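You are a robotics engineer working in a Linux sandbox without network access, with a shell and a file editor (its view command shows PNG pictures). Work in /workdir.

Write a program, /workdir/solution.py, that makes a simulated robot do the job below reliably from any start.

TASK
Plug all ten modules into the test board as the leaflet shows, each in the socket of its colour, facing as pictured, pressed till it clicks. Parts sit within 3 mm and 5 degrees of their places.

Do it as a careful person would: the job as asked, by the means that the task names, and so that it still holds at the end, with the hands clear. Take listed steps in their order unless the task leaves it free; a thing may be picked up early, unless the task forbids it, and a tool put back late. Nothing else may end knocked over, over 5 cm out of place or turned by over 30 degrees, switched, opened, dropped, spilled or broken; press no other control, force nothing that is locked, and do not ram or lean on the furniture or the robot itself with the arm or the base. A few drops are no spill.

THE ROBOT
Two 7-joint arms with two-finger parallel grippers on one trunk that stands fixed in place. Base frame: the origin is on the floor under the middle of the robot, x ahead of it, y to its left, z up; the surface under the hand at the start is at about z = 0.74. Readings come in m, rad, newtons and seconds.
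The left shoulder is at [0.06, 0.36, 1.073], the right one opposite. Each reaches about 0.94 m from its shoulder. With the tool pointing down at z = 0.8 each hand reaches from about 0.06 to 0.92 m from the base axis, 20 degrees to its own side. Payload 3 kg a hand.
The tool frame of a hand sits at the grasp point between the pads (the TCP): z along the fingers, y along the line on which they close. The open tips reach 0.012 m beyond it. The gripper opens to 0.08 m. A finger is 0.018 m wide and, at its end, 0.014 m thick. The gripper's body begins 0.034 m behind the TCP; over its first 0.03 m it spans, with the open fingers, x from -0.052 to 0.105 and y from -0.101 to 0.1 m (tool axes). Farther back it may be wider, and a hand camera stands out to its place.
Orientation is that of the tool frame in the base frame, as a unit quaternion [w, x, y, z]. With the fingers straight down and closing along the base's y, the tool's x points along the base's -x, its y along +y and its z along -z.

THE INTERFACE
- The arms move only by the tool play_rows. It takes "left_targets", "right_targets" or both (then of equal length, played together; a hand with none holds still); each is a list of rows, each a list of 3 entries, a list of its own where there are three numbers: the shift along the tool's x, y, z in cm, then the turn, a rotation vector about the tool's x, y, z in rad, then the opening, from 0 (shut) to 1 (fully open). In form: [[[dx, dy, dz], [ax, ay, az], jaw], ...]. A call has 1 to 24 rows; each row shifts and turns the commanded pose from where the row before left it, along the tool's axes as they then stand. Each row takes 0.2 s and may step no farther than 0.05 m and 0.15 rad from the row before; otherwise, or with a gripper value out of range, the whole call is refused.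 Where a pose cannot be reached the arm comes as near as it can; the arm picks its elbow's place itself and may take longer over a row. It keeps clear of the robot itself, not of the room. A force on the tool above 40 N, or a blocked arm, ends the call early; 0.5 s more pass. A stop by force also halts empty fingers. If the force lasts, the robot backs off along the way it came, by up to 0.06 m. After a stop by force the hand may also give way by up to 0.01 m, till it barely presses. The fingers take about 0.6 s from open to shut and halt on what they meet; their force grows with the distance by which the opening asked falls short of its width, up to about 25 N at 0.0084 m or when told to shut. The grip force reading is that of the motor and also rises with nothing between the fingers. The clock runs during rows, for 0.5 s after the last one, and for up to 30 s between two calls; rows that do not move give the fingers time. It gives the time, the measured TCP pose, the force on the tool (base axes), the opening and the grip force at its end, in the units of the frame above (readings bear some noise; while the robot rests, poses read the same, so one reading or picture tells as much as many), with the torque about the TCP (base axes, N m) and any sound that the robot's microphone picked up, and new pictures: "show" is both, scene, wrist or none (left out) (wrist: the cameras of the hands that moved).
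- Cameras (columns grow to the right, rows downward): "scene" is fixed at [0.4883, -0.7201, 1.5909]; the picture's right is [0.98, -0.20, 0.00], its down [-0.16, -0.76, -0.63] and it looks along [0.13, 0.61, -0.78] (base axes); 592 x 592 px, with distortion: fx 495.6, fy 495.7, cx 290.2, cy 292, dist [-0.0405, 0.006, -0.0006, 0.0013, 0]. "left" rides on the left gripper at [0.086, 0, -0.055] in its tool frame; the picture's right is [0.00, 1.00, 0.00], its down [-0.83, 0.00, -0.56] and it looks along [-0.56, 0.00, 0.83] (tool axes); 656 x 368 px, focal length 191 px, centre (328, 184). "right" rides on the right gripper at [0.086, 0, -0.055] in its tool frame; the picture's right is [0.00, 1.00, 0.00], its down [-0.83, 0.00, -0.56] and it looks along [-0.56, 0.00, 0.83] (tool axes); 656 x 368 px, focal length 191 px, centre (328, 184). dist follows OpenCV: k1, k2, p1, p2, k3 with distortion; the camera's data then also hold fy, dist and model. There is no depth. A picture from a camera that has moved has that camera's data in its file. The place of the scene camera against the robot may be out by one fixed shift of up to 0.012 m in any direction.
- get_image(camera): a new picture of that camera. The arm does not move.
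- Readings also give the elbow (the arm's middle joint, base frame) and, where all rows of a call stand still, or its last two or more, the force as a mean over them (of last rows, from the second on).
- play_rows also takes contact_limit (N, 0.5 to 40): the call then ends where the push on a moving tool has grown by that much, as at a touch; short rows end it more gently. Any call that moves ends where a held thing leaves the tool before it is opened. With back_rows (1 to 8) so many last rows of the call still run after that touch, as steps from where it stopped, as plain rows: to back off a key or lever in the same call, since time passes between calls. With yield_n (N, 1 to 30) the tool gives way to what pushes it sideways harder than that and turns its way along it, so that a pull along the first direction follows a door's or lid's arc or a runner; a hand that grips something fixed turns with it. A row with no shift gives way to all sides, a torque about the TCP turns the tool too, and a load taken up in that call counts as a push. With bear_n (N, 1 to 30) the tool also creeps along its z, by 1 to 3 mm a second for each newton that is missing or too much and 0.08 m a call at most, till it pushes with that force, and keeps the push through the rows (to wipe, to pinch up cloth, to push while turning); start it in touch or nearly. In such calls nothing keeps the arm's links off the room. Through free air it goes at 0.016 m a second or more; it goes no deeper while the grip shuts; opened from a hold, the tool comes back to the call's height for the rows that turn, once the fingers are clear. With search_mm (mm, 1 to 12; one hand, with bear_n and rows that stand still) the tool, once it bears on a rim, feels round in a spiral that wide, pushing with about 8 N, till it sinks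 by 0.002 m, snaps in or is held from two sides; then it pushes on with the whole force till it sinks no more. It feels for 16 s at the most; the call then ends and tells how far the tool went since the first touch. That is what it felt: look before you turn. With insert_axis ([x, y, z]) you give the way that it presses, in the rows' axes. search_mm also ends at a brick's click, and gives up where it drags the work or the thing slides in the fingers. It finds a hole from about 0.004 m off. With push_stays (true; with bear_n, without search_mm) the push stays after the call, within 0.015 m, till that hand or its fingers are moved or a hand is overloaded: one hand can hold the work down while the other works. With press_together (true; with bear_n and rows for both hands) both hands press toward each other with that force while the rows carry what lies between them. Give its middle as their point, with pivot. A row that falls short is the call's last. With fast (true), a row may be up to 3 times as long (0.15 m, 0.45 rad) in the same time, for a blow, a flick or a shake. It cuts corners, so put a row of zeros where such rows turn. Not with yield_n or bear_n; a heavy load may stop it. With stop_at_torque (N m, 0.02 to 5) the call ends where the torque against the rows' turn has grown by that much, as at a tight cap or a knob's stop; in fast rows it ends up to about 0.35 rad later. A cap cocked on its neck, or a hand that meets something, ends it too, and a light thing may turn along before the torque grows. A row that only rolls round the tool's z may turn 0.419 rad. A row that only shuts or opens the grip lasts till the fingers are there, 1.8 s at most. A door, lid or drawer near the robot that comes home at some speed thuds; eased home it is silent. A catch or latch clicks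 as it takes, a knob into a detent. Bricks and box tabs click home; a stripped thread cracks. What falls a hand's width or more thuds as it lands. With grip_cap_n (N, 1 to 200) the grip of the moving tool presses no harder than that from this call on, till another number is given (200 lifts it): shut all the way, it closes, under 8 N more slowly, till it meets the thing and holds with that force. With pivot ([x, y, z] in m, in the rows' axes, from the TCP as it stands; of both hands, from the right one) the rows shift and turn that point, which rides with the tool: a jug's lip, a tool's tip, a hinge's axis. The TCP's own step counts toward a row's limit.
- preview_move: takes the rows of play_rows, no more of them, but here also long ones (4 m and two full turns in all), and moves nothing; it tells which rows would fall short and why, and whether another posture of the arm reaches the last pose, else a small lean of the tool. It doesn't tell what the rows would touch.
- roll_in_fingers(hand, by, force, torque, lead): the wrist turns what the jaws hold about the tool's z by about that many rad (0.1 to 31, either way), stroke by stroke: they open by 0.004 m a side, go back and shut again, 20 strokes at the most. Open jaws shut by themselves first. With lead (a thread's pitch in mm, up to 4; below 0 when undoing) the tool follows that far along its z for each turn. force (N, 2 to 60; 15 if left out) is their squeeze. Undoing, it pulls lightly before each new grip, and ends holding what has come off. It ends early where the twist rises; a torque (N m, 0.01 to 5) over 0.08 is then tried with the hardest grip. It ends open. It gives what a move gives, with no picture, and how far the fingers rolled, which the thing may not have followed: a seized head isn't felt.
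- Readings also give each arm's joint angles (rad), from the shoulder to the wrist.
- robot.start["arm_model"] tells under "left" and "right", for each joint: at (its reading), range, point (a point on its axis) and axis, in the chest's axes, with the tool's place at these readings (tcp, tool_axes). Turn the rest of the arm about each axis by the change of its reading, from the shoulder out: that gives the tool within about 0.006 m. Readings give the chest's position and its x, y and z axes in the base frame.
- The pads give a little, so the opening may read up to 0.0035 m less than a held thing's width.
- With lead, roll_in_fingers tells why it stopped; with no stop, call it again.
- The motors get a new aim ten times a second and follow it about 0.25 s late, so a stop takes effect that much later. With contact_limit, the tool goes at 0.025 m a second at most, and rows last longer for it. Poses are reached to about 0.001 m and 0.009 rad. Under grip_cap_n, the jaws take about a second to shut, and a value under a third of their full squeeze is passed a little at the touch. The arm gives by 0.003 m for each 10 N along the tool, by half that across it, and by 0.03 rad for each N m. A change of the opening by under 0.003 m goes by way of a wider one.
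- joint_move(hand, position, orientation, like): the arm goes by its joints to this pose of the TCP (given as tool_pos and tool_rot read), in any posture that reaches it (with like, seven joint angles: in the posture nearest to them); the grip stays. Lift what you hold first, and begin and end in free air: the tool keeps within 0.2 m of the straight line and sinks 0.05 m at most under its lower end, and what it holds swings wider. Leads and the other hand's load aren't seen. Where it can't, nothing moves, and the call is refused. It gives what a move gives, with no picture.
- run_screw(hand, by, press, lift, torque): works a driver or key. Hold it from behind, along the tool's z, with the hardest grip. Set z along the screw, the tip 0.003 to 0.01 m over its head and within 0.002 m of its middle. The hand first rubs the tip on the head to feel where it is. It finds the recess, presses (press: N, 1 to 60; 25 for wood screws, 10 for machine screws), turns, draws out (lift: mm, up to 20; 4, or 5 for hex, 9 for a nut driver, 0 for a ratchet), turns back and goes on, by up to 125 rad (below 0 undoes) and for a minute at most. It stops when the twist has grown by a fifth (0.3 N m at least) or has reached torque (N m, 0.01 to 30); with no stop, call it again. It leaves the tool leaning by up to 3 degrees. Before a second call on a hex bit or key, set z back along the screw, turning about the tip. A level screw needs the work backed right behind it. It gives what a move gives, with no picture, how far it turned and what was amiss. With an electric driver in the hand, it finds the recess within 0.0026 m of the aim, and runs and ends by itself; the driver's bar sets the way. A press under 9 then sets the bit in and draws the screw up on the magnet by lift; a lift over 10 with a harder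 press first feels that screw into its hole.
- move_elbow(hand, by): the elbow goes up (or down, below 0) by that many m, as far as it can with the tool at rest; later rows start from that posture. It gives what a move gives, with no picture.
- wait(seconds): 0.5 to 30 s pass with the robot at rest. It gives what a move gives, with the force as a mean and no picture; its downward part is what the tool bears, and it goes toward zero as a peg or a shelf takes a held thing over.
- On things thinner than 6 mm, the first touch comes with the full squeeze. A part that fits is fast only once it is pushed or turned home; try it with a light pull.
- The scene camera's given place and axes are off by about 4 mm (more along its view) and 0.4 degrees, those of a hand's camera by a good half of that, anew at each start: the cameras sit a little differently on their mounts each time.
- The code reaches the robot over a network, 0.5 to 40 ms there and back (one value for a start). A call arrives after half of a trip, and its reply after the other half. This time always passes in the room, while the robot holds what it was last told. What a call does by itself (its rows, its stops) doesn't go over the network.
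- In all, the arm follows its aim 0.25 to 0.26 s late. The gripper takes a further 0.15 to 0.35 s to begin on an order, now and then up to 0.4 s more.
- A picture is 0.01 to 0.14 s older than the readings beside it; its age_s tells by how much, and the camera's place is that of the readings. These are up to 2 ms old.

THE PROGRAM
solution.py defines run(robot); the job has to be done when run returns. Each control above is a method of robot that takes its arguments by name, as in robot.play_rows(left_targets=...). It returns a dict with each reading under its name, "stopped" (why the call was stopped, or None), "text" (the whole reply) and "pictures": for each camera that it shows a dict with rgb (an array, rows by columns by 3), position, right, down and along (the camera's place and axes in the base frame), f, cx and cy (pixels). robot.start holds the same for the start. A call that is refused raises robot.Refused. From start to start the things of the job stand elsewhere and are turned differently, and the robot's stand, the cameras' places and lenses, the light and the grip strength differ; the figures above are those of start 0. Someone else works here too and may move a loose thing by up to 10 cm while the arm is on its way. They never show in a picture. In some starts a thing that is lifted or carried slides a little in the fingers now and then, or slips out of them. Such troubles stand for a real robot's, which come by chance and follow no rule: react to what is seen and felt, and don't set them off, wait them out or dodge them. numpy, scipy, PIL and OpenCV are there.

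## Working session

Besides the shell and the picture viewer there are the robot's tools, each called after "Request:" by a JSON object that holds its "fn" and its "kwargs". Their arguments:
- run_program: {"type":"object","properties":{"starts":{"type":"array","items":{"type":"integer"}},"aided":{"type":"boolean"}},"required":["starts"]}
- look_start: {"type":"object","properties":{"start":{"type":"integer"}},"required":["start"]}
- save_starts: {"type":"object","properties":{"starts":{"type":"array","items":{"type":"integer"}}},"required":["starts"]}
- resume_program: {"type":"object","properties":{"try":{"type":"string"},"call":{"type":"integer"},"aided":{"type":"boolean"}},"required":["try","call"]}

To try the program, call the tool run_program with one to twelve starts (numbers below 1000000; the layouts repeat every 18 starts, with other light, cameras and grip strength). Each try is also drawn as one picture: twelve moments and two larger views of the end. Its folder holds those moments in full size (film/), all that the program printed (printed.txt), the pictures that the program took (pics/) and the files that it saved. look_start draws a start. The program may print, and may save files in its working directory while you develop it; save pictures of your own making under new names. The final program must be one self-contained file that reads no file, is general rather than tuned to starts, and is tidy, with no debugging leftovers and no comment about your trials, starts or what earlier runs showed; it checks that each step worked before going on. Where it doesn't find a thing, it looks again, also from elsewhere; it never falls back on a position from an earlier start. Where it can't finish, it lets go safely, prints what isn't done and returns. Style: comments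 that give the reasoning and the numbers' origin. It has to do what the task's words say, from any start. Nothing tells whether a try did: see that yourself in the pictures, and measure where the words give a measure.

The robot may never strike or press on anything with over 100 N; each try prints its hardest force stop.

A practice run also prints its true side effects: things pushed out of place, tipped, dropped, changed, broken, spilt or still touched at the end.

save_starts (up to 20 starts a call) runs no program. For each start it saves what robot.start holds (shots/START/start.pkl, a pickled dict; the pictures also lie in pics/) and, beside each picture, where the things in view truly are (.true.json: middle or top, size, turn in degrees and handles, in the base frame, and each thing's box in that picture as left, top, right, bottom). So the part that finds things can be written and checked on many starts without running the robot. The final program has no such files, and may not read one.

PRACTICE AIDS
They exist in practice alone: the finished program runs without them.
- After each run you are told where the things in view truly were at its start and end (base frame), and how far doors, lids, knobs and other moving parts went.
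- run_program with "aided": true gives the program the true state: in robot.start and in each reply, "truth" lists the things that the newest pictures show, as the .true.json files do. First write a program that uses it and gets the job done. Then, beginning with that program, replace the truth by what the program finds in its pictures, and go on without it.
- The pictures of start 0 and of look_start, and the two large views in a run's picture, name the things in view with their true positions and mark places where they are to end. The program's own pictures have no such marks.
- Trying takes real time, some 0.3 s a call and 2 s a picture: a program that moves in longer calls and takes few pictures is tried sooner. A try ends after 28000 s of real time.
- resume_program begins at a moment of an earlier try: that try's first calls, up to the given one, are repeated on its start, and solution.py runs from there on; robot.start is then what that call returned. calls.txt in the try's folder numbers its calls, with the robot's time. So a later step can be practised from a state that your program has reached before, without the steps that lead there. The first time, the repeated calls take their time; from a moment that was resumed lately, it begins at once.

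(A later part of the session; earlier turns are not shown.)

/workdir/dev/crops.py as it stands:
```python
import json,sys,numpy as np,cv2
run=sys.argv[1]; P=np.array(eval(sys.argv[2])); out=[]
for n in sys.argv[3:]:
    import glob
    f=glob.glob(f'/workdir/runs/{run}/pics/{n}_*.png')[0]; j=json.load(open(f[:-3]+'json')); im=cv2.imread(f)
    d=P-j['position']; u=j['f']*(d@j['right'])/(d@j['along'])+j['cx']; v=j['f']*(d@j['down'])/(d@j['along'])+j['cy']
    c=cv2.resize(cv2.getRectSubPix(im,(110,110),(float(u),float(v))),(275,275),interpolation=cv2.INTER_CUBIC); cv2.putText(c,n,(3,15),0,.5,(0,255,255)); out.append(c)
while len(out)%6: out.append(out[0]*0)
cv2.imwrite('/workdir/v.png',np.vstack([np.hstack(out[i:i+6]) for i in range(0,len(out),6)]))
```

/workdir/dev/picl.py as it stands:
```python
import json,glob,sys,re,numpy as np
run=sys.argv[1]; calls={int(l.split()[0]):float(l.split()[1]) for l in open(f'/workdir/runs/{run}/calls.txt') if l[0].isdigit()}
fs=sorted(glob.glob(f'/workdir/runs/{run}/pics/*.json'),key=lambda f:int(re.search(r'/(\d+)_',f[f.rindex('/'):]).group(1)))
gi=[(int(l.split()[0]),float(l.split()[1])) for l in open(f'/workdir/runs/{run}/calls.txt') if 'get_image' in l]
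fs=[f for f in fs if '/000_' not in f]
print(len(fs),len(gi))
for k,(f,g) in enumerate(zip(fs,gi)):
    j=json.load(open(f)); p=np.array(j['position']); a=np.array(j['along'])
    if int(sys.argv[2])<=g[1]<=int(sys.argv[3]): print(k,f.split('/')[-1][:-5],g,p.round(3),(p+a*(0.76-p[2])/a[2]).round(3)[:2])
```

```bash
cd /workdir && cat src/c_vision.py
```

```text
# ------------------------------------------------------------------ pictures
# A colour is taken as a tone: log brightness, log red/green and log blue/green, after the light
# and the camera's cast have been taken out by the mat's colour. Most paints have two looks, lit
# and shaded; black and blue have a third, where they mirror the green board. Each was measured
# on pictures of the parts: its share, its middle tone, and its spread in brightness, in
# saturation and in hue.

MAT_RGB = np.array([60, 75, 100])
PAINTS = {
    "mat": [(.9, 4.44, -.18, .25, .13, .055, .018), (.1, 4.0, -.17, .23, .35, .07, .025)],
    "grey": [(.9, 4.5, -.03, .04, .13, .02, .015), (.1, 4.0, -.05, .07, .3, .05, .018)],
    "steel": [(.5, 4.65, -.03, .02, .25, .02, .025), (.5, 4.15, -.11, .01, .28, .05, .09)],
    "green": [(.8, 4.44, -.45, -.27, .17, .18, .025), (.2, 4.1, -.67, -.31, .33, .35, .15)],
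    "pocket": [(1, 4.05, -.04, .04, .4, .025, .015)],
    "hole": [(.5, 3.25, -.05, .06, .42, .04, .035), (.5, 3.5, -.3, .1, .5, .55, .55)],
    "pin": [(.4, 4.9, .02, -.08, .28, .03, .018), (.6, 3.85, -.08, .09, .42, .15, .09)],
    "black": [(.4, 3.8, -.01, .04, .34, .04, .02), (.4, 3.3, -.09, .17, .38, .13, .05),
              (.2, 3.4, -.3, 0, .27, .14, .07)],
    "white": [(.9, 5.1, .01, -.03, .27, .02, .026), (.1, 4.4, -.03, -.02, .33, .05, .05)],
    "stripe": [(1, 4.7, 0, 0, .3, .03, .025)],
    "blue": [(.3, 4.45, -.42, .5, .28, .12, .04), (.5, 3.6, -.64, .75, .32, .23, .12),
             (.2, 3.9, -.95, .45, .33, .2, .13)],
    "teal": [(.7, 4.43, -.98, -.03, .27, .24, .02), (.3, 3.7, -1.1, .08, .26, .29, .1)],
    "metal": [(.3, 5.15, 0, .01, .18, .02, .015), (.7, 4.27, -.1, .15, .26, .11, .026)],
    "beige": [(.6, 4.9, .2, -.21, .2, .04, .016), (.4, 4.55, .16, -.17, .4, .08, .04)],
    "purple": [(.6, 4.44, .47, .77, .27, .17, .035), (.4, 3.75, .44, 1, .28, .3, .14)],
    "gold": [(1, 4.75, .12, -.39, .36, .14, .05)],
    "yellow": [(1, 4.42, .21, -.98, .33, .25, .04)],
    "red": [(1, 4.0, 1.02, -.25, .36, .14, .25)],
}
SURE = 3.0  # no pixel counts for more than this, as log odds
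ODD = -1.0  # log likelihood of a colour that belongs to nothing known


def white_balance(views):
    """Gains that give the mat, which fills most of these views, its standard colour."""
    logs = np.log(np.reshape([view.rgb[:200:4, ::4] for view in views], (-1, 3)) + 1.0)
    tints = logs - logs.mean(1, keepdims=True)
    mat = np.linalg.norm(tints - np.median(tints, 0), axis=1) < 0.1
    return MAT_RGB / np.exp(np.median(logs[mat].mean(1)) + np.median(tints[mat], 0))


def sample(image, uv, method=cv2.INTER_LINEAR):
    """The image's values at the pixels uv; zero outside."""
    shape = uv.shape[:-1] + image.shape[2:]
    if not uv.size:
        return np.zeros(shape)
    return cv2.remap(image, np.float32(uv).reshape(len(uv), -1, 2), None, method).reshape(shape)


def blurred(image, sigma):
    return cv2.GaussianBlur(image, (0, 0), sigma)


def round_brush(radius):
    return np.uint8(np.hypot(*np.ogrid[-radius:radius + 1, -radius:radius + 1]) < radius + 0.3)


def grown(mask, pixels):
    return cv2.dilate(mask.astype(np.uint8), round_brush(pixels)) > 0


class View:
    """A picture of a hand's camera. Its pose follows that hand's calibration."""

    def __init__(self, hand, picture):
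        self.hand, self.rgb, self.focal = hand, picture["rgb"], picture["f"]
        self.centre = np.float32([picture["cx"], picture["cy"]]) - 0.5
        axes = np.stack([picture[name] for name in ("right", "down", "along")], 1)
        self.told = pose(picture["position"], Rotation.from_matrix(axes).as_matrix())
        self.width = round(float(hand.read("gripper_width")) / MM)

    @property
    def pose(self):
        return pose(self.hand.offset) @ self.told @ self.hand.mount

    @property
    def tool(self):
        return pose(self.hand.offset) @ self.told @ inverse(LENS)

    @property
    def eye(self):
        return self.pose[:3, 3]

    def image(self):
        return blurred(self.rgb.astype(np.float32), 0.5)

    @functools.lru_cache(5)
    def tones(self):
        # Mat, holders and board are about equally bright, so a wide median tells the light.
        image = self.image() * np.float32(self.hand.balance)
        light = cv2.medianBlur(np.uint8(np.clip(image[::4, ::4].mean(2), 30, 200)), 27)
        light = cv2.resize(blurred(np.float32(light), 3), image.shape[1::-1])
        logs = np.log(image * (float(MAT_RGB.mean()) / light[..., None]) + 8)
        return logs @ np.float32([[1 / 3, 1, 0], [1 / 3, -1, -1], [1 / 3, 0, 1]])

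    @functools.lru_cache(24)
    def likelihood(self, paint):
        """Each pixel's log likelihood under a paint; heavy-tailed, for print and highlights."""
        looks = []
        for share, *numbers in PAINTS[paint]:
            middle, spreads = np.float32(numbers).reshape(2, 3)
            a, b = unit(middle[1:] + [-0.02, 0.025])  # greys take their tint from the mat
            off = (self.tones() - middle) @ np.float32([[1, 0, 0], [0, a, b], [0, b, -a]] / spreads)
            looks.append(np.log(share / spreads.prod()) - 4 * np.log1p(np.einsum("...i,...i", off, off) / 5))
        return np.max(looks, 0)

    def pixels(self, local):
        """Pixels of points in the camera's frame; those behind it land far outside."""
        return self.focal * local[..., :2] / np.maximum(local[..., 2:], 1 * MM) + self.centre

    def project(self, points):
        return self.pixels(carry(inverse(self.pose), points))

    def ground(self):
        """For each pixel, where its ray meets the table; far off if it never does."""
        uv = np.stack(np.meshgrid(*map(np.arange, self.rgb.shape[1::-1])), -1)
        rays = np.dstack([(uv - self.centre) / self.focal, np.ones(uv.shape[:2])]) @ self.pose[:3, :3].T
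        return self.eye + rays * (TABLE - self.eye[2]) / np.minimum(rays[..., 2:], -0.01)

    def stencil(self, solids, T):
        """The pixels that these solids cover at the pose T."""
        mask = np.zeros(self.rgb.shape[:2], np.uint8)
        to_camera = inverse(self.pose) @ T
        for solid in solids:
            local = carry(to_camera, solid.corners)
            front = local[:, 2] > 5 * MM
            a, b = local[front, None], local[~front]  # what lies behind the lens is cut off
            cuts = a + (b - a) * (5 * MM - a[..., 2:]) / (b - a)[..., 2:]
            if front.any():
                uv = self.pixels(np.vstack([local[front], cuts.reshape(-1, 3)]))
                cv2.fillConvexPoly(mask, cv2.convexHull(np.int32(uv * 16)), 1, shift=4)
        return mask > 0


class Sight:
    """A view read against what is known: fixtures lie behind, other things blank out pixels.

    Both are given as pairs of shape and pose.
    """

    def __init__(self, view, fixtures=(), others=(), margin=7):
        self.view, self.fixtures, self.likelihood = view, fixtures, view.likelihood
        fingers = hand_shape(view.width, view.width).solids[3:]
        blank = grown(view.stencil(fingers, view.tool), margin)
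        blank[322:] = blank[:2] = blank[:, :2] = blank[:, -2:] = True  # the gripper's body, the rim
        for shape, T in others:
            blank |= grown(view.stencil(shape.solids, T), 2)
        self.shown = np.float32(~blank)

    def image(self):
        return self.view.image()

    def backdrop(self):
        """How likely each pixel is if it shows the mat or the fixture that lies there."""
        best = self.likelihood("mat")
        for shape, T in self.fixtures:
            for paint in dict.fromkeys(solid.paint for solid in shape.solids):
                mask = self.view.stencil([s for s in shape.solids if s.paint == paint], T)
                if mask.any():
                    best = np.where(grown(mask, 2), np.maximum(best, self.likelihood(paint)), best)
                    if paint in ("grey", "steel", "green"):  # a plate hides what lies under it
                        best = np.where(grown(~mask, 2), best, self.likelihood(paint))
        return best

    def odds(self, *paints):
        """Log odds, for each pixel, that it shows one of these paints and not the backdrop."""
        best = np.max([self.likelihood(paint) for paint in paints], 0)
        return np.clip(best - np.maximum(self.backdrop, ODD), -SURE, SURE) * self.shown

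    def grain(self):
        """How sharp an edge each pixel lies on (0 to 1), as cosine and sine of twice its angle."""
        gx, gy = (cv2.Sobel(self.view.tones(), -1, *d, scale=1 / 8) for d in ((1, 0), (0, 1)))
        xx, xy, yy = ((a * b).sum(-1) for a, b in ((gx, gx), (gx, gy), (gy, gy)))
        return np.stack([yy - xx, -2 * xy], -1) * (self.shown / (xx + yy + 0.08 ** 2))[..., None]


# --------------------------------------------------------------- edge fitting

def edge_offsets(sight, shape, T, reach):
    """Looks for a picture edge within reach (pixels) across each visible edge point.

    Gives the points' indices, their normals in the picture, the offsets and their weights.
    """
    view = sight.view
    index = shape.outline((inverse(T) @ view.pose)[:3, 3])
    index = index[sample(sight.shown, view.project(carry(T, shape.points[index]))) > 0.99]
    points = carry(T, shape.points[index])
    uv = view.project(points)
    along = unit(view.project(points + 0.1 * MM * shape.tangents[index] @ T[:3, :3].T) - uv)
    across = along[:, ::-1] * [1, -1]
    steps = np.arange(-reach - 1, reach + 1.01, 0.5)
    lines = uv[:, None] + across[:, None] * steps[:, None]
    profile = np.mean([sample(sight.image, lines + a * along[:, None], cv2.INTER_CUBIC)
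                       for a in (-1, 0, 1)], 0)
    slope = np.linalg.norm(profile[:, 2:] - profile[:, :-2], axis=2)
    before, here, after, steps = slope[:, :-2], slope[:, 1:-1], slope[:, 2:], steps[2:-2]
    peaks = here * (here > before) * (here >= after)
    k = np.argmax(peaks * np.exp(-0.5 * (steps / (0.6 * reach)) ** 2), 1)
    before, here, after = (a[np.arange(len(k)), k] for a in (before, peaks, after))
    offset = steps[k] + 0.25 * (before - after) / np.minimum(before - 2 * here + after, -1e-6)
    contrast = here / (profile.mean((1, 2)) + 30)
    return index, across, np.where(here > 0, offset, 0), contrast ** 2 / (contrast ** 2 + 0.15 ** 2)


FLAT, FREE = (1, 1, 0, 0, 0, 1), (1, 1, 1, 1, 1, 1)  # shifts along and turns about x, y, z


def fit_edges(sights, shape, T, freedom, reaches=(3, 2, 1.5), hands=()):
    """Moves T till the shape's edges lie on those in the pictures (robust Gauss-Newton).

    With hands, their cameras' mounts and their offsets are fitted too.
    """
    prior = np.r_[np.repeat([10 * MM, 0.2], 3) * freedom,
                  np.tile(np.repeat([3 * MM, 0.01, 0.4 * MM], 3), len(hands))]
    for reach in reaches:
        rows = []
        for sight in sights:
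            view = sight.view
            index, across, offset, weight = edge_offsets(sight, shape, T, reach)
            to_camera = inverse(view.pose) @ T
            local = carry(to_camera, shape.points[index])
            depth = local[:, 2:]
            pull = np.c_[across, -(across * local[:, :2] / depth).sum(1)] * view.focal / depth
            own = pull @ to_camera[:3, :3]
            camera = -np.c_[pull, np.cross(local, pull), pull @ view.pose[:3, :3].T]
            rows.append(np.hstack([own, np.cross(shape.points[index], own)]
                                  + [camera * (hand is view.hand) for hand in hands]
                                  + [np.c_[offset, weight]]))
        rows = np.vstack(rows)
        A, offset, weight = rows[:, :-2] * prior, rows[:, -2], rows[:, -1]
        x = np.zeros(len(prior))
        for _ in range(6):
            w = weight / (1 + ((offset - A @ x) / (reach / 4)) ** 2)
            x = np.linalg.solve(A.T @ (A * w[:, None]) + np.eye(len(x)), A.T @ (w * offset))
        x = (x * prior).reshape(-1, 3)
        T = T @ pose(x[0], turn(x[1]))
        for hand, (shift, twist, offset) in zip(hands, x[2:].reshape(-1, 3, 3)):
            hand.mount, hand.offset = hand.mount @ pose(shift, turn(twist)), hand.offset + offset
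    return T


def edge_support(sights, shape, T):
    """From 0 to 1, how well the pictures show the shape's edges at this pose."""
    _, _, offset, weight = map(np.concatenate, zip(*(edge_offsets(s, shape, T, 2) for s in sights)))
    return (weight * np.exp(-0.5 * (offset / 0.6) ** 2)).sum() / (len(weight) + 1)


# ------------------------------------------------------- finding the fixtures

CELL = 4 * MM
GRID = np.stack(np.meshgrid(np.arange(0.2, 1.1, CELL), np.arange(-0.72, 0.72, CELL), [TABLE],
                            indexing="ij"), -1)[:, :, 0]


def from_above(sights, images, height):
    """The sights' images laid on the grid at that height and averaged; near views count most."""
    points, total, weights = GRID + height * Z, 0, 0.05
    for sight, image in zip(sights, images):
        uv = sight.view.project(points)
        nearness = (0.25 / np.linalg.norm(points - sight.view.eye, axis=-1)) ** 3
        weight = sample(sight.shown, uv) * nearness
        total, weights = total + sample(image, uv) * weight, weights + weight
    return np.float32(total / weights)


def in_rectangle(points, T, xs, ys):
    """Whether points lie over a rectangle that is given in mm in the frame T."""
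    x, y, _ = np.moveaxis(carry(inverse(T), points), -1, 0) / MM
    return (xs[0] < x) & (x < xs[1]) & (ys[0] < y) & (y < ys[1])


def covered(shape, T):
    """The grid's cells under a shape that stands on the table."""
    return in_rectangle(GRID, T, *np.stack([shape.corners.min(0), shape.corners.max(0)], 1)[:2] / MM)


def best_placing(scores, pattern, yaws):
    """The pose on the table at which a pattern of weighted rectangles gathers the most score."""
    steps = np.arange(-70, 71) * CELL
    cells = np.stack(np.meshgrid(steps, steps, [0], indexing="ij"), -1)[:, :, 0]
    found = []
    for yaw in yaws:
        R = turn(yaw * Z)
        kernel = sum(weight * in_rectangle(cells, pose(rotation=R), xs, ys) for weight, xs, ys in pattern)
        sums = cv2.filter2D(scores, -1, np.float32(kernel), borderType=cv2.BORDER_CONSTANT)
        found.append((sums.max(), pose(GRID.reshape(-1, 3)[sums.argmax()], R)))
    return max(found, key=lambda pair: pair[0])[1]


def find_plate(sights, scores, shape, solid):
    """The pose of a flat shape, from a map of the paint of one of its solids."""
    w, d = solid.corners.max(0)[:2] / MM
    pattern = [(2, (-w, w), (-d, d)), (-1, (-w - 12, w + 12), (-d - 12, d + 12))]
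    rough = best_placing(scores, pattern, np.arange(0, 180, 3) * DEG)
    quarters = range(4) if abs(w - d) < 5 else (0, 2)
    fits = [fit_edges(sights, shape, rough @ pose(rotation=turn(Z * k * np.pi / 2)), FLAT, (6, 4, 3, 2))
            for k in quarters]
    return max(fits, key=lambda T: edge_support(sights, shape, T))


def find_leaflet(sights):
    """The leaflet's pose, by its lower edge: paper behind it, mat before it and to its sides."""
    paper = from_above(sights, [np.clip(ODD + 5 - s.backdrop, -SURE, SURE) for s in sights], 0)
    pattern = [(2, (-215, 215), (0, 24)), (-1, (-255, 255), (-24, 24))]
    rough = best_placing(paper, pattern, np.arange(-130, -50, 1.5) * DEG)
    return fit_edges(sights, LEAFLET, rough, FLAT, (8, 6, 4, 3, 2))


def find_mat(sights):
    """The grid's cells within the mat's outline."""
    blue = from_above(sights, [s.likelihood("mat") - ODD - 4 for s in sights], 0) > 0.5
    labels, _ = ndimage.label(ndimage.binary_opening(blue, iterations=3))
    cells = np.argwhere(labels == 1 + np.bincount(labels.ravel(), minlength=2)[1:].argmax())
    mask = np.zeros(blue.shape, np.uint8)
    return cv2.fillConvexPoly(mask, cv2.convexHull(np.int32(cells[:, ::-1])), 1) > 0


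# -------------------------------------------------------- finding the modules

SIDES = spread(400)  # a module's looks are tabled for these directions, 10 degrees apart
QUARTERS = pose(rotation=turn(np.outer(np.arange(4) * np.pi / 2, Z)))
CUBE = Rotation.create_group("O").as_matrix()  # a boxy thing is easily mistaken by these turns
DICE = np.random.default_rng(0)


def appearance(kind, eye, count):
    """What an eye sees of a module: surface points with their paints and the area that they
    stand for (mm2), then edge points with their tangents and the length that they stand for."""
    shape = kind.shape
    along = unit(kind.middle - eye)
    right = unit(np.cross(along, np.eye(3)[abs(along).argmin()]))
    axes = np.array([right, np.cross(along, right)])
    flat = (shape.corners - eye) @ axes.T / ((shape.corners - eye) @ along)[:, None]
    even = np.outer(np.arange(3 * count), (0.75488, 0.56984)) % 1  # fills a square evenly
    rays = along + (flat.min(0) + even * np.ptp(flat, axis=0)) @ axes
    entries = shape.entries(eye[None], rays)
    hits = np.nonzero(np.isfinite(entries.min(1)))[0]
    area = len(hits) / len(rays) * np.prod(np.ptp(flat, axis=0) * np.linalg.norm(kind.middle - eye) / MM)
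    hits, rim = np.resize(hits, count), shape.outline(eye)
    edges = rim[np.linspace(0, len(rim) - 1, count).astype(int)]
    paints = np.array([kind.paints.index(solid.paint) for solid in shape.solids])
    return [np.float32(a) for a in (eye + rays[hits] * entries[hits].min(1)[:, None],
                                    paints[entries[hits].argmin(1)], area,
                                    shape.points[edges], shape.tangents[edges], len(rim))]


@functools.lru_cache(None)
def appearances(kind):
    rows = [appearance(kind, kind.middle + 0.145 * side, 100) for side in SIDES]
    return [np.array(column) for column in zip(*rows)]


class Matcher:
    """Scores poses of one kind of module against some sights.

    A pose earns the log odds of the paints over the area that it covers, and a bonus for each
    stretch of its edges that lies on an edge in the picture.
    """

    def __init__(self, kind, sights):
        self.kind, self.sights = kind, sights
        self.odds = [np.vstack([sight.odds(paint) for paint in kind.paints]) for sight in sights]
        self.soften(0.5)

    def soften(self, pixels):
        self.maps = [(blurred(odds, pixels), blurred(sight.grain, pixels))
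                     for odds, sight in zip(self.odds, self.sights)]

    def terms(self, T, exact=False):
        """For each sight and pose: colour score, edge score and the area covered."""
        terms = []
        for sight, (odds, grain) in zip(self.sights, self.maps):
            to_camera = np.float32(inverse(sight.view.pose) @ T)
            eyes = -np.einsum("ni,nij->nj", to_camera[:, :3, 3], to_camera[:, :3, :3])
            if exact:
                looks = map(np.array, zip(*(appearance(self.kind, eye, 1000) for eye in eyes)))
            else:
                side = ((eyes - self.kind.middle) @ SIDES.T).argmax(1)
                looks = (column[side] for column in appearances(self.kind))
            faces, paints, area, edges, tangents, length = looks
            uv = sight.view.pixels(carry(to_camera, faces))
            uv[..., 1] = np.clip(uv[..., 1], 0, len(grain) - 1) + paints * len(grain)
            local = carry(to_camera, edges)
            tangents = tangents @ np.swapaxes(to_camera[:, :3, :3], 1, 2)
            du, dv = (tangents[..., k] * local[..., 2] - local[..., k] * tangents[..., 2] for k in (0, 1))
            seen = sample(grain, sight.view.pixels(local))
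            fit = (seen[..., 0] * (du * du - dv * dv) + seen[..., 1] * 2 * du * dv) / (du * du + dv * dv + 1e-12)
            terms.append([area * sample(odds, uv).mean(1), 4 * length * fit.mean(1), area])
        return np.array(terms)

    def score(self, T, exact=False):
        sunk = np.maximum(TABLE - 2 * MM - carry(T, self.kind.hull)[..., 2].min(-1), 0)
        return self.terms(T, exact)[:, :2].sum(1).mean(0) - 50 * sunk / MM

    def about(self, shift, rotation):
        """A move of the module that turns it about its middle."""
        return pose(self.kind.middle + shift - rotation @ self.kind.middle, rotation)

    def climb(self, T, steps):
        """Improves each pose by trying random moves and taking the mean of the best ones."""
        for step in steps:
            moves = DICE.normal(size=(len(T), 10, 6)) * step * np.repeat([MM, 0.07], 3)
            moves = np.concatenate([moves, -moves], 1)
            tries = T[:, None] @ self.about(moves[..., :3], turn(moves[..., 3:].reshape(-1, 3)).reshape(-1, 20, 3, 3))
            best = np.argsort(self.score(tries.reshape(-1, 4, 4)).reshape(-1, 20), axis=1)[:, -4:]
            move = np.take_along_axis(moves, best[..., None], 1).mean(1)
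            T = T @ self.about(move[:, :3], turn(move[:, 3:]))
        return T

    def best(self, T, count):
        """The best of these poses, leaving out those that are much like a better one."""
        T, kept = T[np.argsort(-self.score(T))], []
        while len(T) and len(kept) < count:
            kept.append(T[0])
            T = T[apart(self.kind, T, T[0]) > 4 * MM]
        return np.array(kept)

    def guesses(self, near):
        """Rough poses: standing at every place about near, and lying anyhow at the likeliest."""
        steps = np.arange(-24, 25, 4) * MM
        heights = TABLE + self.kind.middle[2] + np.array([-8, 0, 6, 16]) * MM
        points = np.stack(np.meshgrid(steps + near[0], steps + near[1], heights), -1).reshape(-1, 3)
        votes = 0
        for sight in self.sights:
            size = 7 * MM * sight.view.focal / np.linalg.norm(sight.view.eye - near)
            votes += sample(blurred(sight.odds(*self.kind.paints), size), sight.view.project(points))
        points = points[np.argsort(-votes)]
        yaws = turn(np.outer(np.arange(16) * np.pi / 8, Z))
        turns = np.concatenate([(yaws[:4, None] @ CUBE).reshape(-1, 3, 3),
                                Rotation.random(200, DICE).as_matrix()])
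        return np.concatenate([pose(places[:, None] - R @ self.kind.middle, R).reshape(-1, 4, 4)
                               for places, R in ((points[:200], yaws), (points[:60:5], turns))])

    def search(self, near):
        """The module's likeliest pose near a place, whichever way it lies."""
        self.soften(2.0)
        T = self.best(self.climb(self.best(self.guesses(near), 40), (3, 3, 2.5, 2, 1.5, 1.5)), 2)
        self.soften(1.2)
        T = (T[:, None] @ self.about(0, CUBE)).reshape(-1, 4, 4)
        T = self.climb(T, (2.5, 2, 2, 1.5, 1.5, 1, 1))
        self.soften(0.5)
        T = self.best(self.climb(self.best(T, 10), (1, 1, 0.7, 0.7, 0.5, 0.5)), 4)
        T = np.array([fit_edges(self.sights, self.kind.shape, one, FREE, (2, 1.5)) for one in T])
        return T[self.score(T, True).argmax()]

    def middle(self, T):
        return carry(T, self.kind.middle[None])[0]

    def find(self, near):
        """As search; a likely module found well beside the place is searched for again round there."""
        T = self.search(near)
        if np.hypot(*(self.middle(T) - near)[:2]) > 10 * MM and self.score(T[None])[0] > 300:
            return self.search(self.middle(T))
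        return T

    def colours(self, T):
        """For each sight, the mean log odds of the paints: over 1 if it is there, else under -1."""
        colour, _, area = self.terms(T[None], True)[..., 0].T
        return colour / area

    def merit(self, T):
        """How strongly the sights speak for the module at this pose.

        Glare and shadow can have its colours and print its edges, but neither has both. A true
        module earns over 260, and over twice as much as any other kind does in its place.
        """
        colours, support = self.colours(T), edge_support(self.sights, self.kind.shape, T)
        plausible = colours.mean() > 0.15 and colours.min() > -0.6 and support > 0.3
        return self.score(T[None], True)[0] * support * plausible

    def confirms(self, T):
        """Whether a loose module is still at this pose. Then its edges lie within 3 pixels."""
        seen = fit_edges(self.sights, self.kind.shape, T, FREE)
        middles = np.array([self.middle(T), self.middle(seen)])
        off = max(np.linalg.norm(np.diff(sight.view.project(middles), axis=0)) for sight in self.sights)
        return off < 3 and self.colours(seen).mean() > 0.2 and edge_support(self.sights, self.kind.shape, seen) > 0.35

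    def misfit(self, seat):
        """How much of the allowed 3 mm and 5 degrees the module is seen to be off its seat.

        Fins and ribs give false fits, so the fit starts from several tilts and heights, and one
        that ends far off must be clearly the best. An empty socket gives a support of about 0.2.
        """
        starts = [pose(height * MM * Z) for height in (0, 4, 8)]
        starts += [pose(rotation=turn(tilt * DEG * axis)) for tilt in (-13, -6, 6, 13) for axis in (X, Y)]
        fits = np.array([fit_edges(self.sights, self.kind.shape, seat @ T, FREE, (4, 3, 2, 1.5)) for T in starts])
        misfits = np.array([max(np.arccos(min(T[:3, 2] @ seat[:3, 2], 1)) / (5 * DEG),
                                np.linalg.norm(self.middle(T) - self.middle(seat)) / (3 * MM)) for T in fits])
        best = np.argmax(self.terms(fits, True)[:, 1].mean(0) * np.where(misfits < 0.8, 1.15, 1))
        return misfits[best] if edge_support(self.sights, self.kind.shape, fits[best]) > 0.28 else np.inf

    def dot_contrast(self, T):
        """How much the beige module's dot stands out from the white patch at its place."""
        steps = np.arange(-6, 6.1, 0.5)
        x, y = (a.ravel() for a in np.meshgrid(steps, steps))
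        patch = carry(T, np.stack([x, y, np.full_like(x, 22.1)], 1) * MM)
        shading = np.stack([x ** 0, x, y, x * x, x * y, y * y], 1)
        total = 0
        for sight in self.sights:
            uv = sight.view.project(patch)
            if unit(sight.view.eye - patch[0]) @ T[:3, 2] > 0.4 and sample(sight.shown, uv).min() > 0.99:
                grey = np.log(sample(sight.image, uv).mean(1) + 8)
                rest = grey - shading @ np.linalg.lstsq(shading, grey)[0]
                total += (rest[np.hypot(x, y + 2.6) < 1.5] ** 2).sum()
        return total

    def facing(self, T):
        """T, turned about the module's own z as fits best, and whether that is beyond doubt."""
        T = T @ QUARTERS
        if self.kind.name == "beige":
            scores = np.array([self.dot_contrast(one) for one in T])
            return T[scores.argmax()], scores.max() > 3 * np.sort(scores)[-2] + 0.01
        T = np.array([fit_edges(self.sights, self.kind.shape, one, FREE, (2, 1.5)) for one in T])
        scores = self.score(T, True)
        return T[scores.argmax()], scores.max() > np.sort(scores)[-2] + 70


def apart(kind, A, B):
    """How far a module's corners lie apart between two poses, at the most."""
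    return np.linalg.norm(carry(A, kind.hull) - carry(B, kind.hull), axis=-1).max(-1)


def unexplained(sights, kinds, region):
    """Places in the region, strongest first, that have these kinds' colours with nothing known there."""
    # The paints left out are too much like steel, shadow or the board's print.
    paints = {paint for kind in kinds for paint in kind.paints} - {"pin", "metal", "stripe", "gold"}
    evidence, inside = [], np.float32(grown(region, 6))
    for sight in sights:
        cells = (sight.view.ground() - GRID[0, 0])[..., 1::-1] / CELL
        evidence.append(np.clip(sight.odds(*paints), -0.3, None) * sample(inside, cells))
    votes = np.max([blurred(from_above(sights, evidence, height * MM), 1.5) for height in (10, 25)], 0)
    peaks = (votes == ndimage.maximum_filter(votes, 11)) & (votes > 0.35) & region
    return GRID[peaks][np.argsort(-votes[peaks])] + 18 * MM * Z
```

```bash
cd /workdir && cat src/d_hand.py; cat runs/026_start313/calls.txt | awk 'NR>=1' | grep -n -i -E "search|bear|click" | head -40; python dev/picl.py 026_start313 0 2000 | tail -130
```

```text
# ---------------------------------------------------------------------- arms

DOWN = np.diag([-1.0, 1.0, -1.0])  # the tool pointing down, its camera on the robot's side
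SPAN = 0.719  # from the shoulder to the wrist of an outstretched arm
OPEN = 80  # mm
TOUCH = 3.0  # N; well over the force reading's noise, and too little to harm anything
PULL = 6  # N; a light pull, which a latch holds
PUSH = 25  # N; the stiffest latches need about this much
PRESS = 32  # N; for those that need more, yet well under the 40 at which the arm stops


class Setback(Exception):
    """A step did not go as planned; look again and plan anew."""


def attitude(yaw, lean=(0, 0, 0)):
    return turn(lean) @ turn(np.multiply.outer(yaw, Z)) @ DOWN


def lean_angle(T):
    return np.arccos(np.clip(-T[..., 2, 2], -1, 1))


def angle_between(A, B):
    """The angle of the turn that leads from one pose to the other."""
    return np.arccos(np.clip(((A[..., :3, :3] * B[..., :3, :3]).sum((-1, -2)) - 1) / 2, -1, 1))


def near_angle(angle, to):
    return (angle - to + np.pi) % (2 * np.pi) - np.pi + to


def square_to(v, axis):
    """The direction of what is left of v square to the axis."""
    return unit(v - axis * (v * axis).sum(-1, keepdims=True))


def raised(T, by):
    return pose(T[..., :3, 3] + np.multiply.outer(by, Z), T[..., :3, :3])


def glide(stations):
    """Poses through stations (place, lean, yaw), easing at each, within the limits of a row."""
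    steps = [stations[0]]
    for a, b in zip(stations, stations[1:]):
        d = b - a
        rows = max(np.linalg.norm(d[:3]) / 0.04, (np.linalg.norm(d[3:6]) + abs(d[6])) / 0.14)
        t = np.linspace(0, 1, 1 + int(np.ceil(1.5 * rows)))[1:]  # easing peaks at 1.5 times the mean
        steps += list(a + np.outer(t * t * (3 - 2 * t), d))
    steps = np.array(steps)
    return pose(steps[:, :3], attitude(steps[:, 6], steps[:, 3:6]))


class Hand:
    """One arm with its gripper and camera."""

    def __init__(self, robot, side):
        self.robot, self.side, self.reply = robot, side, robot.start
        self.sign = 1 if side == "left" else -1
        model = robot.start["arm_model"][side]
        self.shoulder = np.add(robot.start["chest position"], model["point"][0])
        self.mid_roll = np.mean(model["range"][6])
        # Home is far enough out for the upper arm to lean forward. Where it leans back, the
        # shoulder tends to spin round and swing the elbow out toward the wall.
        self.home = pose((0.62, 0.42 * self.sign, 1.0), DOWN)
        # Calibration: how the camera really sits, the readings' offset, the colour gains.
        self.mount, self.offset, self.balance = np.eye(4), np.zeros(3), np.ones(3)
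        self.opening = OPEN
        self.load = None  # the module that it holds
        self.grip = None  # the tool's pose in that module's frame
        self.clicked = False  # whether a latch has been heard

    def read(self, name):
        return np.array(self.reply[f"{self.side}_{name}"])

    @property
    def pose(self):
        rotation = Rotation.from_quat(np.roll(self.read("tool_rot"), -1))
        return pose(self.read("tool_pos") + self.offset, rotation.as_matrix())

    def empty(self):
        return self.read("gripper_width") < 2 * MM

    def look(self):
        return View(self, self.robot.get_image(camera=self.side)["pictures"][self.side])

    def wrist(self, T):
        """The wrist's place at these poses, and about how the last joint would stand.

        From the arm model: the wrist lies 207 mm up the tool and 88 mm to the shoulder's side.
        """
        x, z = T[..., :3, 0], T[..., :3, 2]
        top = T[..., :3, 3] - 0.207 * z
        side = square_to(self.shoulder - top, z)
        roll = self.sign * np.arctan2((np.cross(x, side) * z).sum(-1), (x * side).sum(-1))
        return top + 0.088 * side, near_angle(roll, self.mid_roll)

    def strain(self, T):
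        """Zero for easy poses, about one at the arm's limits, infinite beyond them.

        From the arm model: upper arm and forearm are 327 and 393 mm long, the forearm's axis dips
        by 0.21 rad more than its line, and the last joint turns 2.86 rad either way. Where the
        tool comes into line with that axis, the wrist may turn over and wedge itself.
        """
        wrist, roll = self.wrist(T)
        arm, z = wrist - self.shoulder, T[..., :3, 2]
        span = np.linalg.norm(arm, axis=-1)
        cosine = (span ** 2 + 0.393 ** 2 - 0.327 ** 2) / (2 * span * 0.393)
        dip = np.arcsin(-arm[..., 2] / span) + np.arccos(np.minimum(cosine, 1)) + 0.21
        bend = np.arctan2(-z[..., 2], (z * unit(arm * (1, 1, 0))).sum(-1)) - dip
        twist = abs(roll - self.mid_roll)
        strain = (np.clip(1 - (SPAN - span) / 0.04, 0, None) + np.clip((twist - 2.0) / 0.6, 0, None)
                  + np.clip(abs(bend - 0.9) - 0.6, 0, None) * 3)
        beyond = (span > SPAN) | (twist > 2.8) | (bend < -0.4) | (self.sign * T[..., 1, 3] < -0.22)
        return np.where(beyond, np.inf, strain)

    def station(self, T, roll=None):
        """A pose as place, lean and yaw, with the yaw wound the way that the wrist can turn."""
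        lean = unit(np.cross(-Z, T[:3, 2])) * lean_angle(T)
        flat = turn(-lean) @ T[:3, :3] @ DOWN
        wrist, likely = self.wrist(T)
        x, y, _ = wrist - self.shoulder
        wound = np.arctan2(y, x) + self.sign * (likely if roll is None else roll)
        return np.r_[T[:3, 3], lean, near_angle(np.arctan2(flat[1, 0], flat[0, 0]), wound)]

    def here(self):
        return self.station(self.pose, self.read("joint angles")[6])

    def rows(self, poses):
        poses = np.array([self.pose, *poses])
        return [[(step[:3, 3] * 100).tolist(), turn_vector(step[:3, :3]).tolist(), self.opening / OPEN]
                for step in inverse(poses[:-1]) @ poses[1:]]

    def can_follow(self, *paths):
        """Asks the robot whether the arm can follow these paths, one after the other."""
        poses = [T for path in paths
                 for T in path[np.linspace(0, len(path) - 1, 1 + 24 // len(paths))[1:].astype(int)]]
        try:
            reply = self.robot.preview_move(**{self.side + "_targets": self.rows(poses)})
        except self.robot.Refused:
            return False
        return "every row is in reach" in reply["text"]

    def play(self, poses=(), rest=3, **options):
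        """Runs through the poses, then rests for some rows. Tells why it stopped, if it did."""
        rows = self.rows(poses) + [[[0, 0, 0], [0, 0, 0], self.opening / OPEN]] * rest
        for first in range(0, len(rows), 24):
            self.reply = self.robot.play_rows(**{self.side + "_targets": rows[first:first + 24]}, **options)
            self.clicked |= "snap" in self.reply["text"]
            if self.load and self.empty():
                raise Setback(f"the {self.load.kind.name} module has left the fingers")
            if self.reply["stopped"]:
                return self.reply["stopped"]
        return None

    def set_opening(self, mm):
        self.opening = mm
        self.play()

    def feel_to(self, goal, limit=TOUCH):
        """Goes slowly and straight to the goal. Tells whether it got there without a touch."""
        start, end = self.here(), self.station(goal)
        end[6] = near_angle(end[6], start[6])
        return not self.play(glide([start, end]), contact_limit=limit)

    def settle(self, goal):
        """Feels its way to the goal, or to a touch. Tells how far off it has stayed.

        The arm stops up to 2 mm beside its aim; further moves take that out.
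        """
        for _ in range(4):
            off = np.linalg.norm(self.pose[:3, 3] - goal[:3, 3])
            if off < 0.6 * MM and angle_between(self.pose, goal) < 0.45 * DEG or not self.feel_to(goal):
                break
        return np.linalg.norm(self.pose[:3, 3] - goal[:3, 3])

    def push_in(self, search):
        """Feels so many mm round for a hole below and pushes into it. Tells whether it clicked."""
        self.clicked = False
        self.play(rest=8, bear_n=PUSH, search_mm=search, insert_axis=(-self.pose[2, :3]).tolist())
        self.bear(PRESS, until_click=True)
        self.bear(PUSH, most=2 * MM)  # a latch takes up to 4 degrees askew; this seats it squarely
        self.bear(0)
        return self.clicked

    def pull_out(self):
        self.bear(-PRESS)
        self.bear(0)

    def bear(self, force, most=9 * MM, until_click=False):
        """Brings the downward push to this force in small steps, going so far at the most.

        The arm gives by 0.7 mm a newton, and by a third of that outward. Unless this is taken
        back, half of the push goes sideways and tilts or jams the pin.
        """
        start = self.pose[:3, 3]
        slant = Z + 0.3 * unit((start - self.shoulder) * (1, 1, 0))
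        for _ in range(14):
            felt = self.read("contact_force")
            if abs(felt[2] - force) < 2 or abs(self.pose[2, 3] - start[2]) > most or until_click and self.clicked:
                break
            step = slant * np.clip(0.6 * (felt[2] - force), -4, 4) + 0.3 * felt * (1, 1, 0)
            self.play([pose(step * MM) @ self.pose], rest=2)

    def straighten(self, beyond):
        """Unwinds a shoulder or forearm that has spun by more than that; else it runs into its limits.

        The tool swings on the way, so it first goes up and back from the leaflet. It ends at home.
        """
        joints = self.read("joint angles")
        if abs(joints[[2, 4]]).max() > beyond or joints[5] < 0:
            start = self.here()
            self.play(glide([start, np.r_[min(start[0], self.home[0, 3]), start[1], self.home[2, 3], start[3:]]]))
            with contextlib.suppress(self.robot.Refused):
                self.reply = self.robot.joint_move(hand=self.side, position=self.home[:3, 3].tolist(),
                                                   orientation=[0, 0, 1, 0], like=[0, 0.1, 0, 2.1, 0, 0.9, 0])
5 025_left (21, 29.7) [0.868 0.13  0.97 ] [0.725 0.13 ]
6 028_left (24, 33.5) [0.601 0.269 0.969] [0.459 0.269]
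7 036_right (30, 44.8) [ 0.419 -0.401  0.969] [ 0.562 -0.401]
8 039_right (33, 48.4) [ 0.423 -0.125  0.97 ] [ 0.566 -0.125]
9 043_right (36, 52.0) [ 0.711 -0.128  0.969] [ 0.853 -0.128]
10 046_right (39, 55.6) [ 0.712 -0.4    0.966] [ 0.852 -0.4  ]
11 051_right (43, 64.4) [ 0.87  -0.4    0.972] [ 0.727 -0.399]
12 055_right (46, 68.0) [ 0.868 -0.125  0.968] [ 0.727 -0.125]
13 058_right (49, 71.8) [ 0.602 -0.273  0.97 ] [ 0.46  -0.273]
14 062_right (52, 80.0) [ 0.763 -0.089  0.882] [ 0.68  -0.089]
15 066_right (55, 85.5) [ 0.609 -0.177  0.882] [ 0.631 -0.096]
16 069_right (58, 90.3) [0.61  0.    0.882] [ 0.69 -0.02]
17 073_right (61, 92.8) [ 0.535 -0.092  0.86 ] [ 0.655 -0.145]
18 080_left (67, 103.0) [ 0.571 -0.039  0.884] [ 0.63  -0.099]
19 085_left (71, 110.2) [ 0.764 -0.09   0.882] [ 0.683 -0.091]
20 088_left (74, 112.7) [ 0.663 -0.194  0.882] [ 0.583 -0.172]
21 092_left (77, 116.7) [0.723 0.019 0.858] [ 0.615 -0.056]
22 096_left (80, 131.9) [0.507 0.312 0.877] [0.467 0.243]
23 101_left (84, 139.1) [0.376 0.176 0.873] [0.45  0.197]
24 104_left (87, 142.0) [0.51  0.142 0.874] [0.565 0.197]
25 108_left (90, 154.5) [ 0.625 -0.014  0.878] [0.695 0.027]
26 113_left (94, 161.7) [0.766 0.126 0.876] [0.745 0.051]
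27 116_left (97, 165.6) [ 0.799 -0.011  0.874] [ 0.724 -0.032]
28 120_left (100, 176.8) [0.533 0.076 0.887] [0.458 0.033]
29 125_left (104, 185.6) [ 0.456 -0.064  0.875] [ 0.524 -0.024]
30 128_left (107, 188.3) [0.416 0.071 0.876] [0.493 0.093]
31 132_left (110, 197.6) [ 0.356 -0.024  0.873] [ 0.43  -0.004]
32 136_left (114, 205.9) [0.54  0.025 0.877] [ 0.47  -0.016]
33 140_left (117, 209.2) [ 0.5   -0.112  0.874] [ 0.425 -0.091]
34 150_right (125, 233.8) [ 0.744 -0.139  0.868] [ 0.876 -0.089]
35 154_right (129, 241.3) [ 0.875 -0.18   0.873] [ 0.793 -0.088]
36 157_right (132, 245.6) [0.823 0.005 0.877] [ 0.747 -0.016]
37 161_right (135, 256.4) [ 0.882 -0.175  0.886] [ 0.801 -0.154]
38 164_right (138, 261.9) [ 0.742 -0.197  0.877] [ 0.782 -0.128]
39 169_right (142, 268.7) [ 0.783 -0.066  0.868] [ 0.893 -0.132]
40 172_right (145, 279.4) [ 0.449 -0.121  0.877] [ 0.518 -0.161]
41 177_right (149, 286.6) [ 0.588 -0.256  0.875] [ 0.568 -0.181]
42 180_right (152, 291.8) [ 0.635 -0.113  0.848] [ 0.514 -0.113]
43 184_right (155, 303.0) [ 0.846 -0.33   0.875] [ 0.792 -0.274]
44 188_right (159, 309.8) [ 0.696 -0.242  0.876] [ 0.773 -0.221]
45 192_right (163, 317.6) [ 0.846 -0.156  0.876] [ 0.77  -0.136]
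46 196_right (166, 329.7) [ 0.738 -0.343  0.845] [ 0.738 -0.223]
47 199_right (169, 335.7) [ 0.896 -0.242  0.876] [ 0.82  -0.222]
48 202_right (172, 340.9) [ 0.564 -0.419  0.875] [ 0.508 -0.364]
49 207_right (176, 347.7) [ 0.413 -0.329  0.876] [ 0.489 -0.308]
50 210_right (179, 352.3) [ 0.564 -0.245  0.877] [ 0.603 -0.314]
51 213_right (182, 361.2) [ 0.613 -0.3    0.876] [ 0.652 -0.367]
52 217_right (185, 364.6) [ 0.528 -0.446  0.874] [ 0.603 -0.466]
53 221_right (189, 372.2) [ 0.699 -0.449  0.878] [ 0.659 -0.38 ]
54 224_right (192, 381.8) [ 0.71  -0.242  0.877] [ 0.654 -0.185]
55 228_right (195, 385.1) [ 0.711 -0.066  0.876] [ 0.633 -0.067]
56 232_right (199, 393.1) [ 0.56  -0.155  0.875] [ 0.628 -0.115]
57 235_right (202, 402.8) [0.566 0.035 0.878] [0.644 0.056]
58 240_right (206, 410.0) [ 0.75  -0.018  0.875] [0.683 0.021]
59 243_right (209, 413.5) [0.714 0.117 0.877] [0.638 0.097]
60 250_left (215, 432.1) [0.394 0.459 0.966] [0.536 0.449]
61 253_left (218, 435.6) [0.405 0.162 0.969] [0.54  0.202]
62 256_left (221, 439.2) [0.681 0.178 0.969] [0.822 0.201]
63 259_left (224, 442.0) [0.69  0.342 0.966] [0.829 0.365]
64 263_left (228, 450.5) [0.836 0.344 0.968] [0.703 0.3  ]
65 266_left (231, 453.7) [0.863 0.092 0.967] [0.722 0.075]
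66 270_left (234, 458.0) [0.586 0.302 0.97 ] [0.458 0.366]
67 278_right (242, 475.7) [ 0.398 -0.411  0.969] [ 0.54  -0.396]
68 281_right (245, 479.1) [ 0.4   -0.157  0.969] [ 0.542 -0.157]
69 285_right (248, 483.0) [ 0.703 -0.073  0.969] [ 0.825 -0.143]
70 288_right (251, 486.6) [ 0.708 -0.356  0.97 ] [ 0.837 -0.422]
71 292_right (255, 495.9) [ 0.85  -0.421  0.967] [ 0.715 -0.388]
72 295_right (258, 499.1) [ 0.832 -0.181  0.971] [ 0.687 -0.172]
73 298_right (261, 502.8) [ 0.565 -0.248  0.969] [ 0.434 -0.296]
74 301_right (264, 507.2) [ 0.558 -0.304  0.874] [ 0.482 -0.284]
75 306_right (268, 513.9) [ 0.374 -0.255  0.875] [ 0.429 -0.2  ]
76 309_right (271, 519.0) [ 0.473 -0.154  0.877] [ 0.53  -0.211]
77 320_left (281, 543.0) [0.702 0.141 0.806] [0.707 0.073]
78 350_left (309, 602.0) [0.582 0.3   0.877] [0.622 0.368]
79 353_left (312, 606.4) [0.525 0.452 0.876] [0.602 0.432]
80 357_left (316, 614.0) [0.69  0.423 0.846] [0.607 0.339]
81 368_left (326, 640.9) [0.554 0.25  0.781] [0.565 0.293]
82 401_right (357, 707.2) [ 0.391 -0.205  0.875] [ 0.447 -0.149]
83 404_right (360, 711.3) [ 0.389 -0.032  0.876] [ 0.466 -0.053]
84 408_right (364, 719.5) [ 0.542 -0.119  0.877] [ 0.474 -0.079]
85 422_left (377, 747.4) [ 0.438 -0.03   0.851] [0.486 0.009]
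86 450_left (404, 794.4) [0.704 0.083 0.886] [ 0.726 -0.   ]
87 453_left (407, 799.9) [ 0.623 -0.058  0.887] [ 0.698 -0.015]
88 457_left (411, 810.0) [ 0.783 -0.057  0.889] [ 0.696 -0.058]
89 470_right (423, 837.6) [ 0.535 -0.001  0.844] [ 0.468 -0.017]
90 501_right (453, 891.9) [ 0.609 -0.171  0.89 ] [ 0.695 -0.149]
91 504_right (456, 896.3) [ 0.751 -0.249  0.887] [ 0.751 -0.162]
92 507_right (459, 901.2) [ 0.752 -0.087  0.889] [ 0.663 -0.086]
93 519_left (470, 923.9) [0.46  0.142 0.85 ] [0.459 0.204]
94 545_left (496, 969.8) [0.657 0.028 0.89 ] [ 0.68  -0.057]
95 550_left (500, 976.4) [ 0.75  -0.131  0.887] [ 0.667 -0.109]
96 553_left (503, 979.0) [ 0.785 -0.006  0.887] [ 0.702 -0.028]
97 565_right (515, 1005.2) [ 0.892 -0.101  0.875] [ 0.852 -0.098]
98 592_right (541, 1054.7) [ 0.406 -0.     0.878] [0.483 0.021]
99 596_right (545, 1061.3) [ 0.582 -0.046  0.876] [0.527 0.01 ]
100 599_right (548, 1065.4) [0.55  0.084 0.876] [0.474 0.064]
101 605_right (554, 1076.9) [ 0.501 -0.084  0.852] [ 0.502 -0.021]
102 636_right (584, 1125.3) [ 0.658 -0.21   0.89 ] [ 0.681 -0.125]
103 639_right (587, 1130.1) [ 0.785 -0.081  0.889] [ 0.701 -0.058]
104 643_right (591, 1138.0) [ 0.622 -0.083  0.888] [ 0.708 -0.06 ]
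105 651_right (598, 1149.6) [ 0.62  -0.479  0.858] [ 0.613 -0.413]
106 686_right (632, 1210.3) [ 0.656 -0.166  0.89 ] [ 0.701 -0.09 ]
107 690_right (636, 1216.9) [ 0.784 -0.043  0.89 ] [ 0.696 -0.042]
108 694_right (640, 1225.7) [ 0.624 -0.042  0.891] [ 0.712 -0.042]
109 701_right (647, 1238.3) [ 0.522 -0.344  0.815] [ 0.481 -0.269]
110 729_right (674, 1286.0) [ 0.56  -0.04   0.886] [ 0.645 -0.04 ]
111 732_right (677, 1290.5) [ 0.641 -0.182  0.883] [ 0.663 -0.101]
112 735_right (680, 1295.4) [ 0.72  -0.041  0.884] [ 0.639 -0.02 ]
113 742_right (687, 1308.0) [ 0.75  -0.205  0.816] [ 0.802 -0.167]
114 772_right (716, 1353.5) [ 0.564 -0.019  0.881] [ 0.648 -0.02 ]
115 776_right (720, 1360.1) [ 0.739 -0.067  0.881] [0.697 0.005]
116 779_right (723, 1364.0) [0.706 0.06  0.884] [0.622 0.061]
117 785_right (729, 1375.8) [ 0.46  -0.211  0.84 ] [ 0.508 -0.186]
118 817_right (760, 1423.8) [ 0.612 -0.237  0.883] [ 0.634 -0.156]
119 820_right (763, 1427.6) [ 0.75  -0.156  0.882] [ 0.692 -0.097]
120 824_right (767, 1435.4) [ 0.613 -0.076  0.882] [ 0.694 -0.097]
121 834_left (777, 1454.3) [ 0.516 -0.079  0.851] [ 0.462 -0.11 ]
122 865_left (807, 1501.8) [0.696 0.023 0.881] [0.617 0.002]
123 869_left (811, 1508.4) [0.535 0.024 0.88 ] [ 0.593 -0.034]
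124 872_left (814, 1512.9) [ 0.616 -0.117  0.882] [ 0.688 -0.074]
125 882_right (824, 1531.2) [ 0.799 -0.33   0.851] [ 0.797 -0.267]
126 910_right (851, 1574.6) [ 0.616 -0.25   0.88 ] [ 0.637 -0.171]
127 913_right (854, 1578.4) [ 0.537 -0.111  0.883] [ 0.618 -0.089]
128 917_right (858, 1586.6) [ 0.695 -0.109  0.883] [ 0.611 -0.109]
129 920_right (861, 1589.9) [ 0.756 -0.039  0.887] [ 0.673 -0.016]
130 923_right (864, 1595.4) [ 0.58  -0.083  0.884] [ 0.622 -0.01 ]
131 926_right (867, 1600.2) [0.617 0.043 0.884] [0.689 0.   ]
132 929_right (870, 1602.9) [ 0.58  -0.093  0.886] [ 0.654 -0.136]
133 933_right (874, 1609.5) [ 0.711 -0.217  0.883] [ 0.711 -0.133]
134 936_right (877, 1613.9) [ 0.741 -0.094  0.886] [ 0.659 -0.071]
```

```bash
cd /workdir && python dev/crops.py 026_start313 "[0.703,-0.09,0.775]" 686 690 694 729 732 735 820 872 920 929 933 936; sed -n '594,642p' runs/026_start313/calls.txt
```

```text
594 1144.4 s play_rows
595 1146.5 s play_rows
596 1148.1 s play_rows
597 1149.6 s play_rows
598 1149.6 s get_image
599 1152.5 s play_rows
600 1154.0 s play_rows
601 1155.5 s play_rows
602 1157.0 s play_rows
603 1158.6 s play_rows
604 1160.4 s play_rows
605 1160.5 s preview_move
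606 1165.0 s play_rows
607 1168.2 s play_rows
608 1169.7 s play_rows
609 1171.3 s play_rows
610 1172.8 s play_rows
611 1174.5 s play_rows
612 1176.0 s play_rows
613 1177.6 s play_rows
614 1179.1 s play_rows
615 1189.5 s play_rows
616 1190.7 s play_rows
617 1191.8 s play_rows
618 1192.9 s play_rows
619 1194.1 s play_rows
620 1195.2 s play_rows
621 1196.3 s play_rows
622 1197.5 s play_rows
623 1198.6 s play_rows
624 1199.7 s play_rows
625 1200.8 s play_rows
626 1202.0 s play_rows
627 1203.1 s play_rows
628 1204.7 s play_rows
629 1207.4 s play_rows
630 1207.5 s preview_move
631 1210.2 s play_rows
632 1210.3 s get_image
633 1210.4 s preview_move
634 1215.7 s play_rows
635 1216.8 s play_rows
636 1216.9 s get_image
637 1217.0 s preview_move
638 1222.3 s play_rows
639 1225.7 s play_rows
640 1225.7 s get_image
641 1226.6 s preview_move
642 1226.7 s preview_move
```

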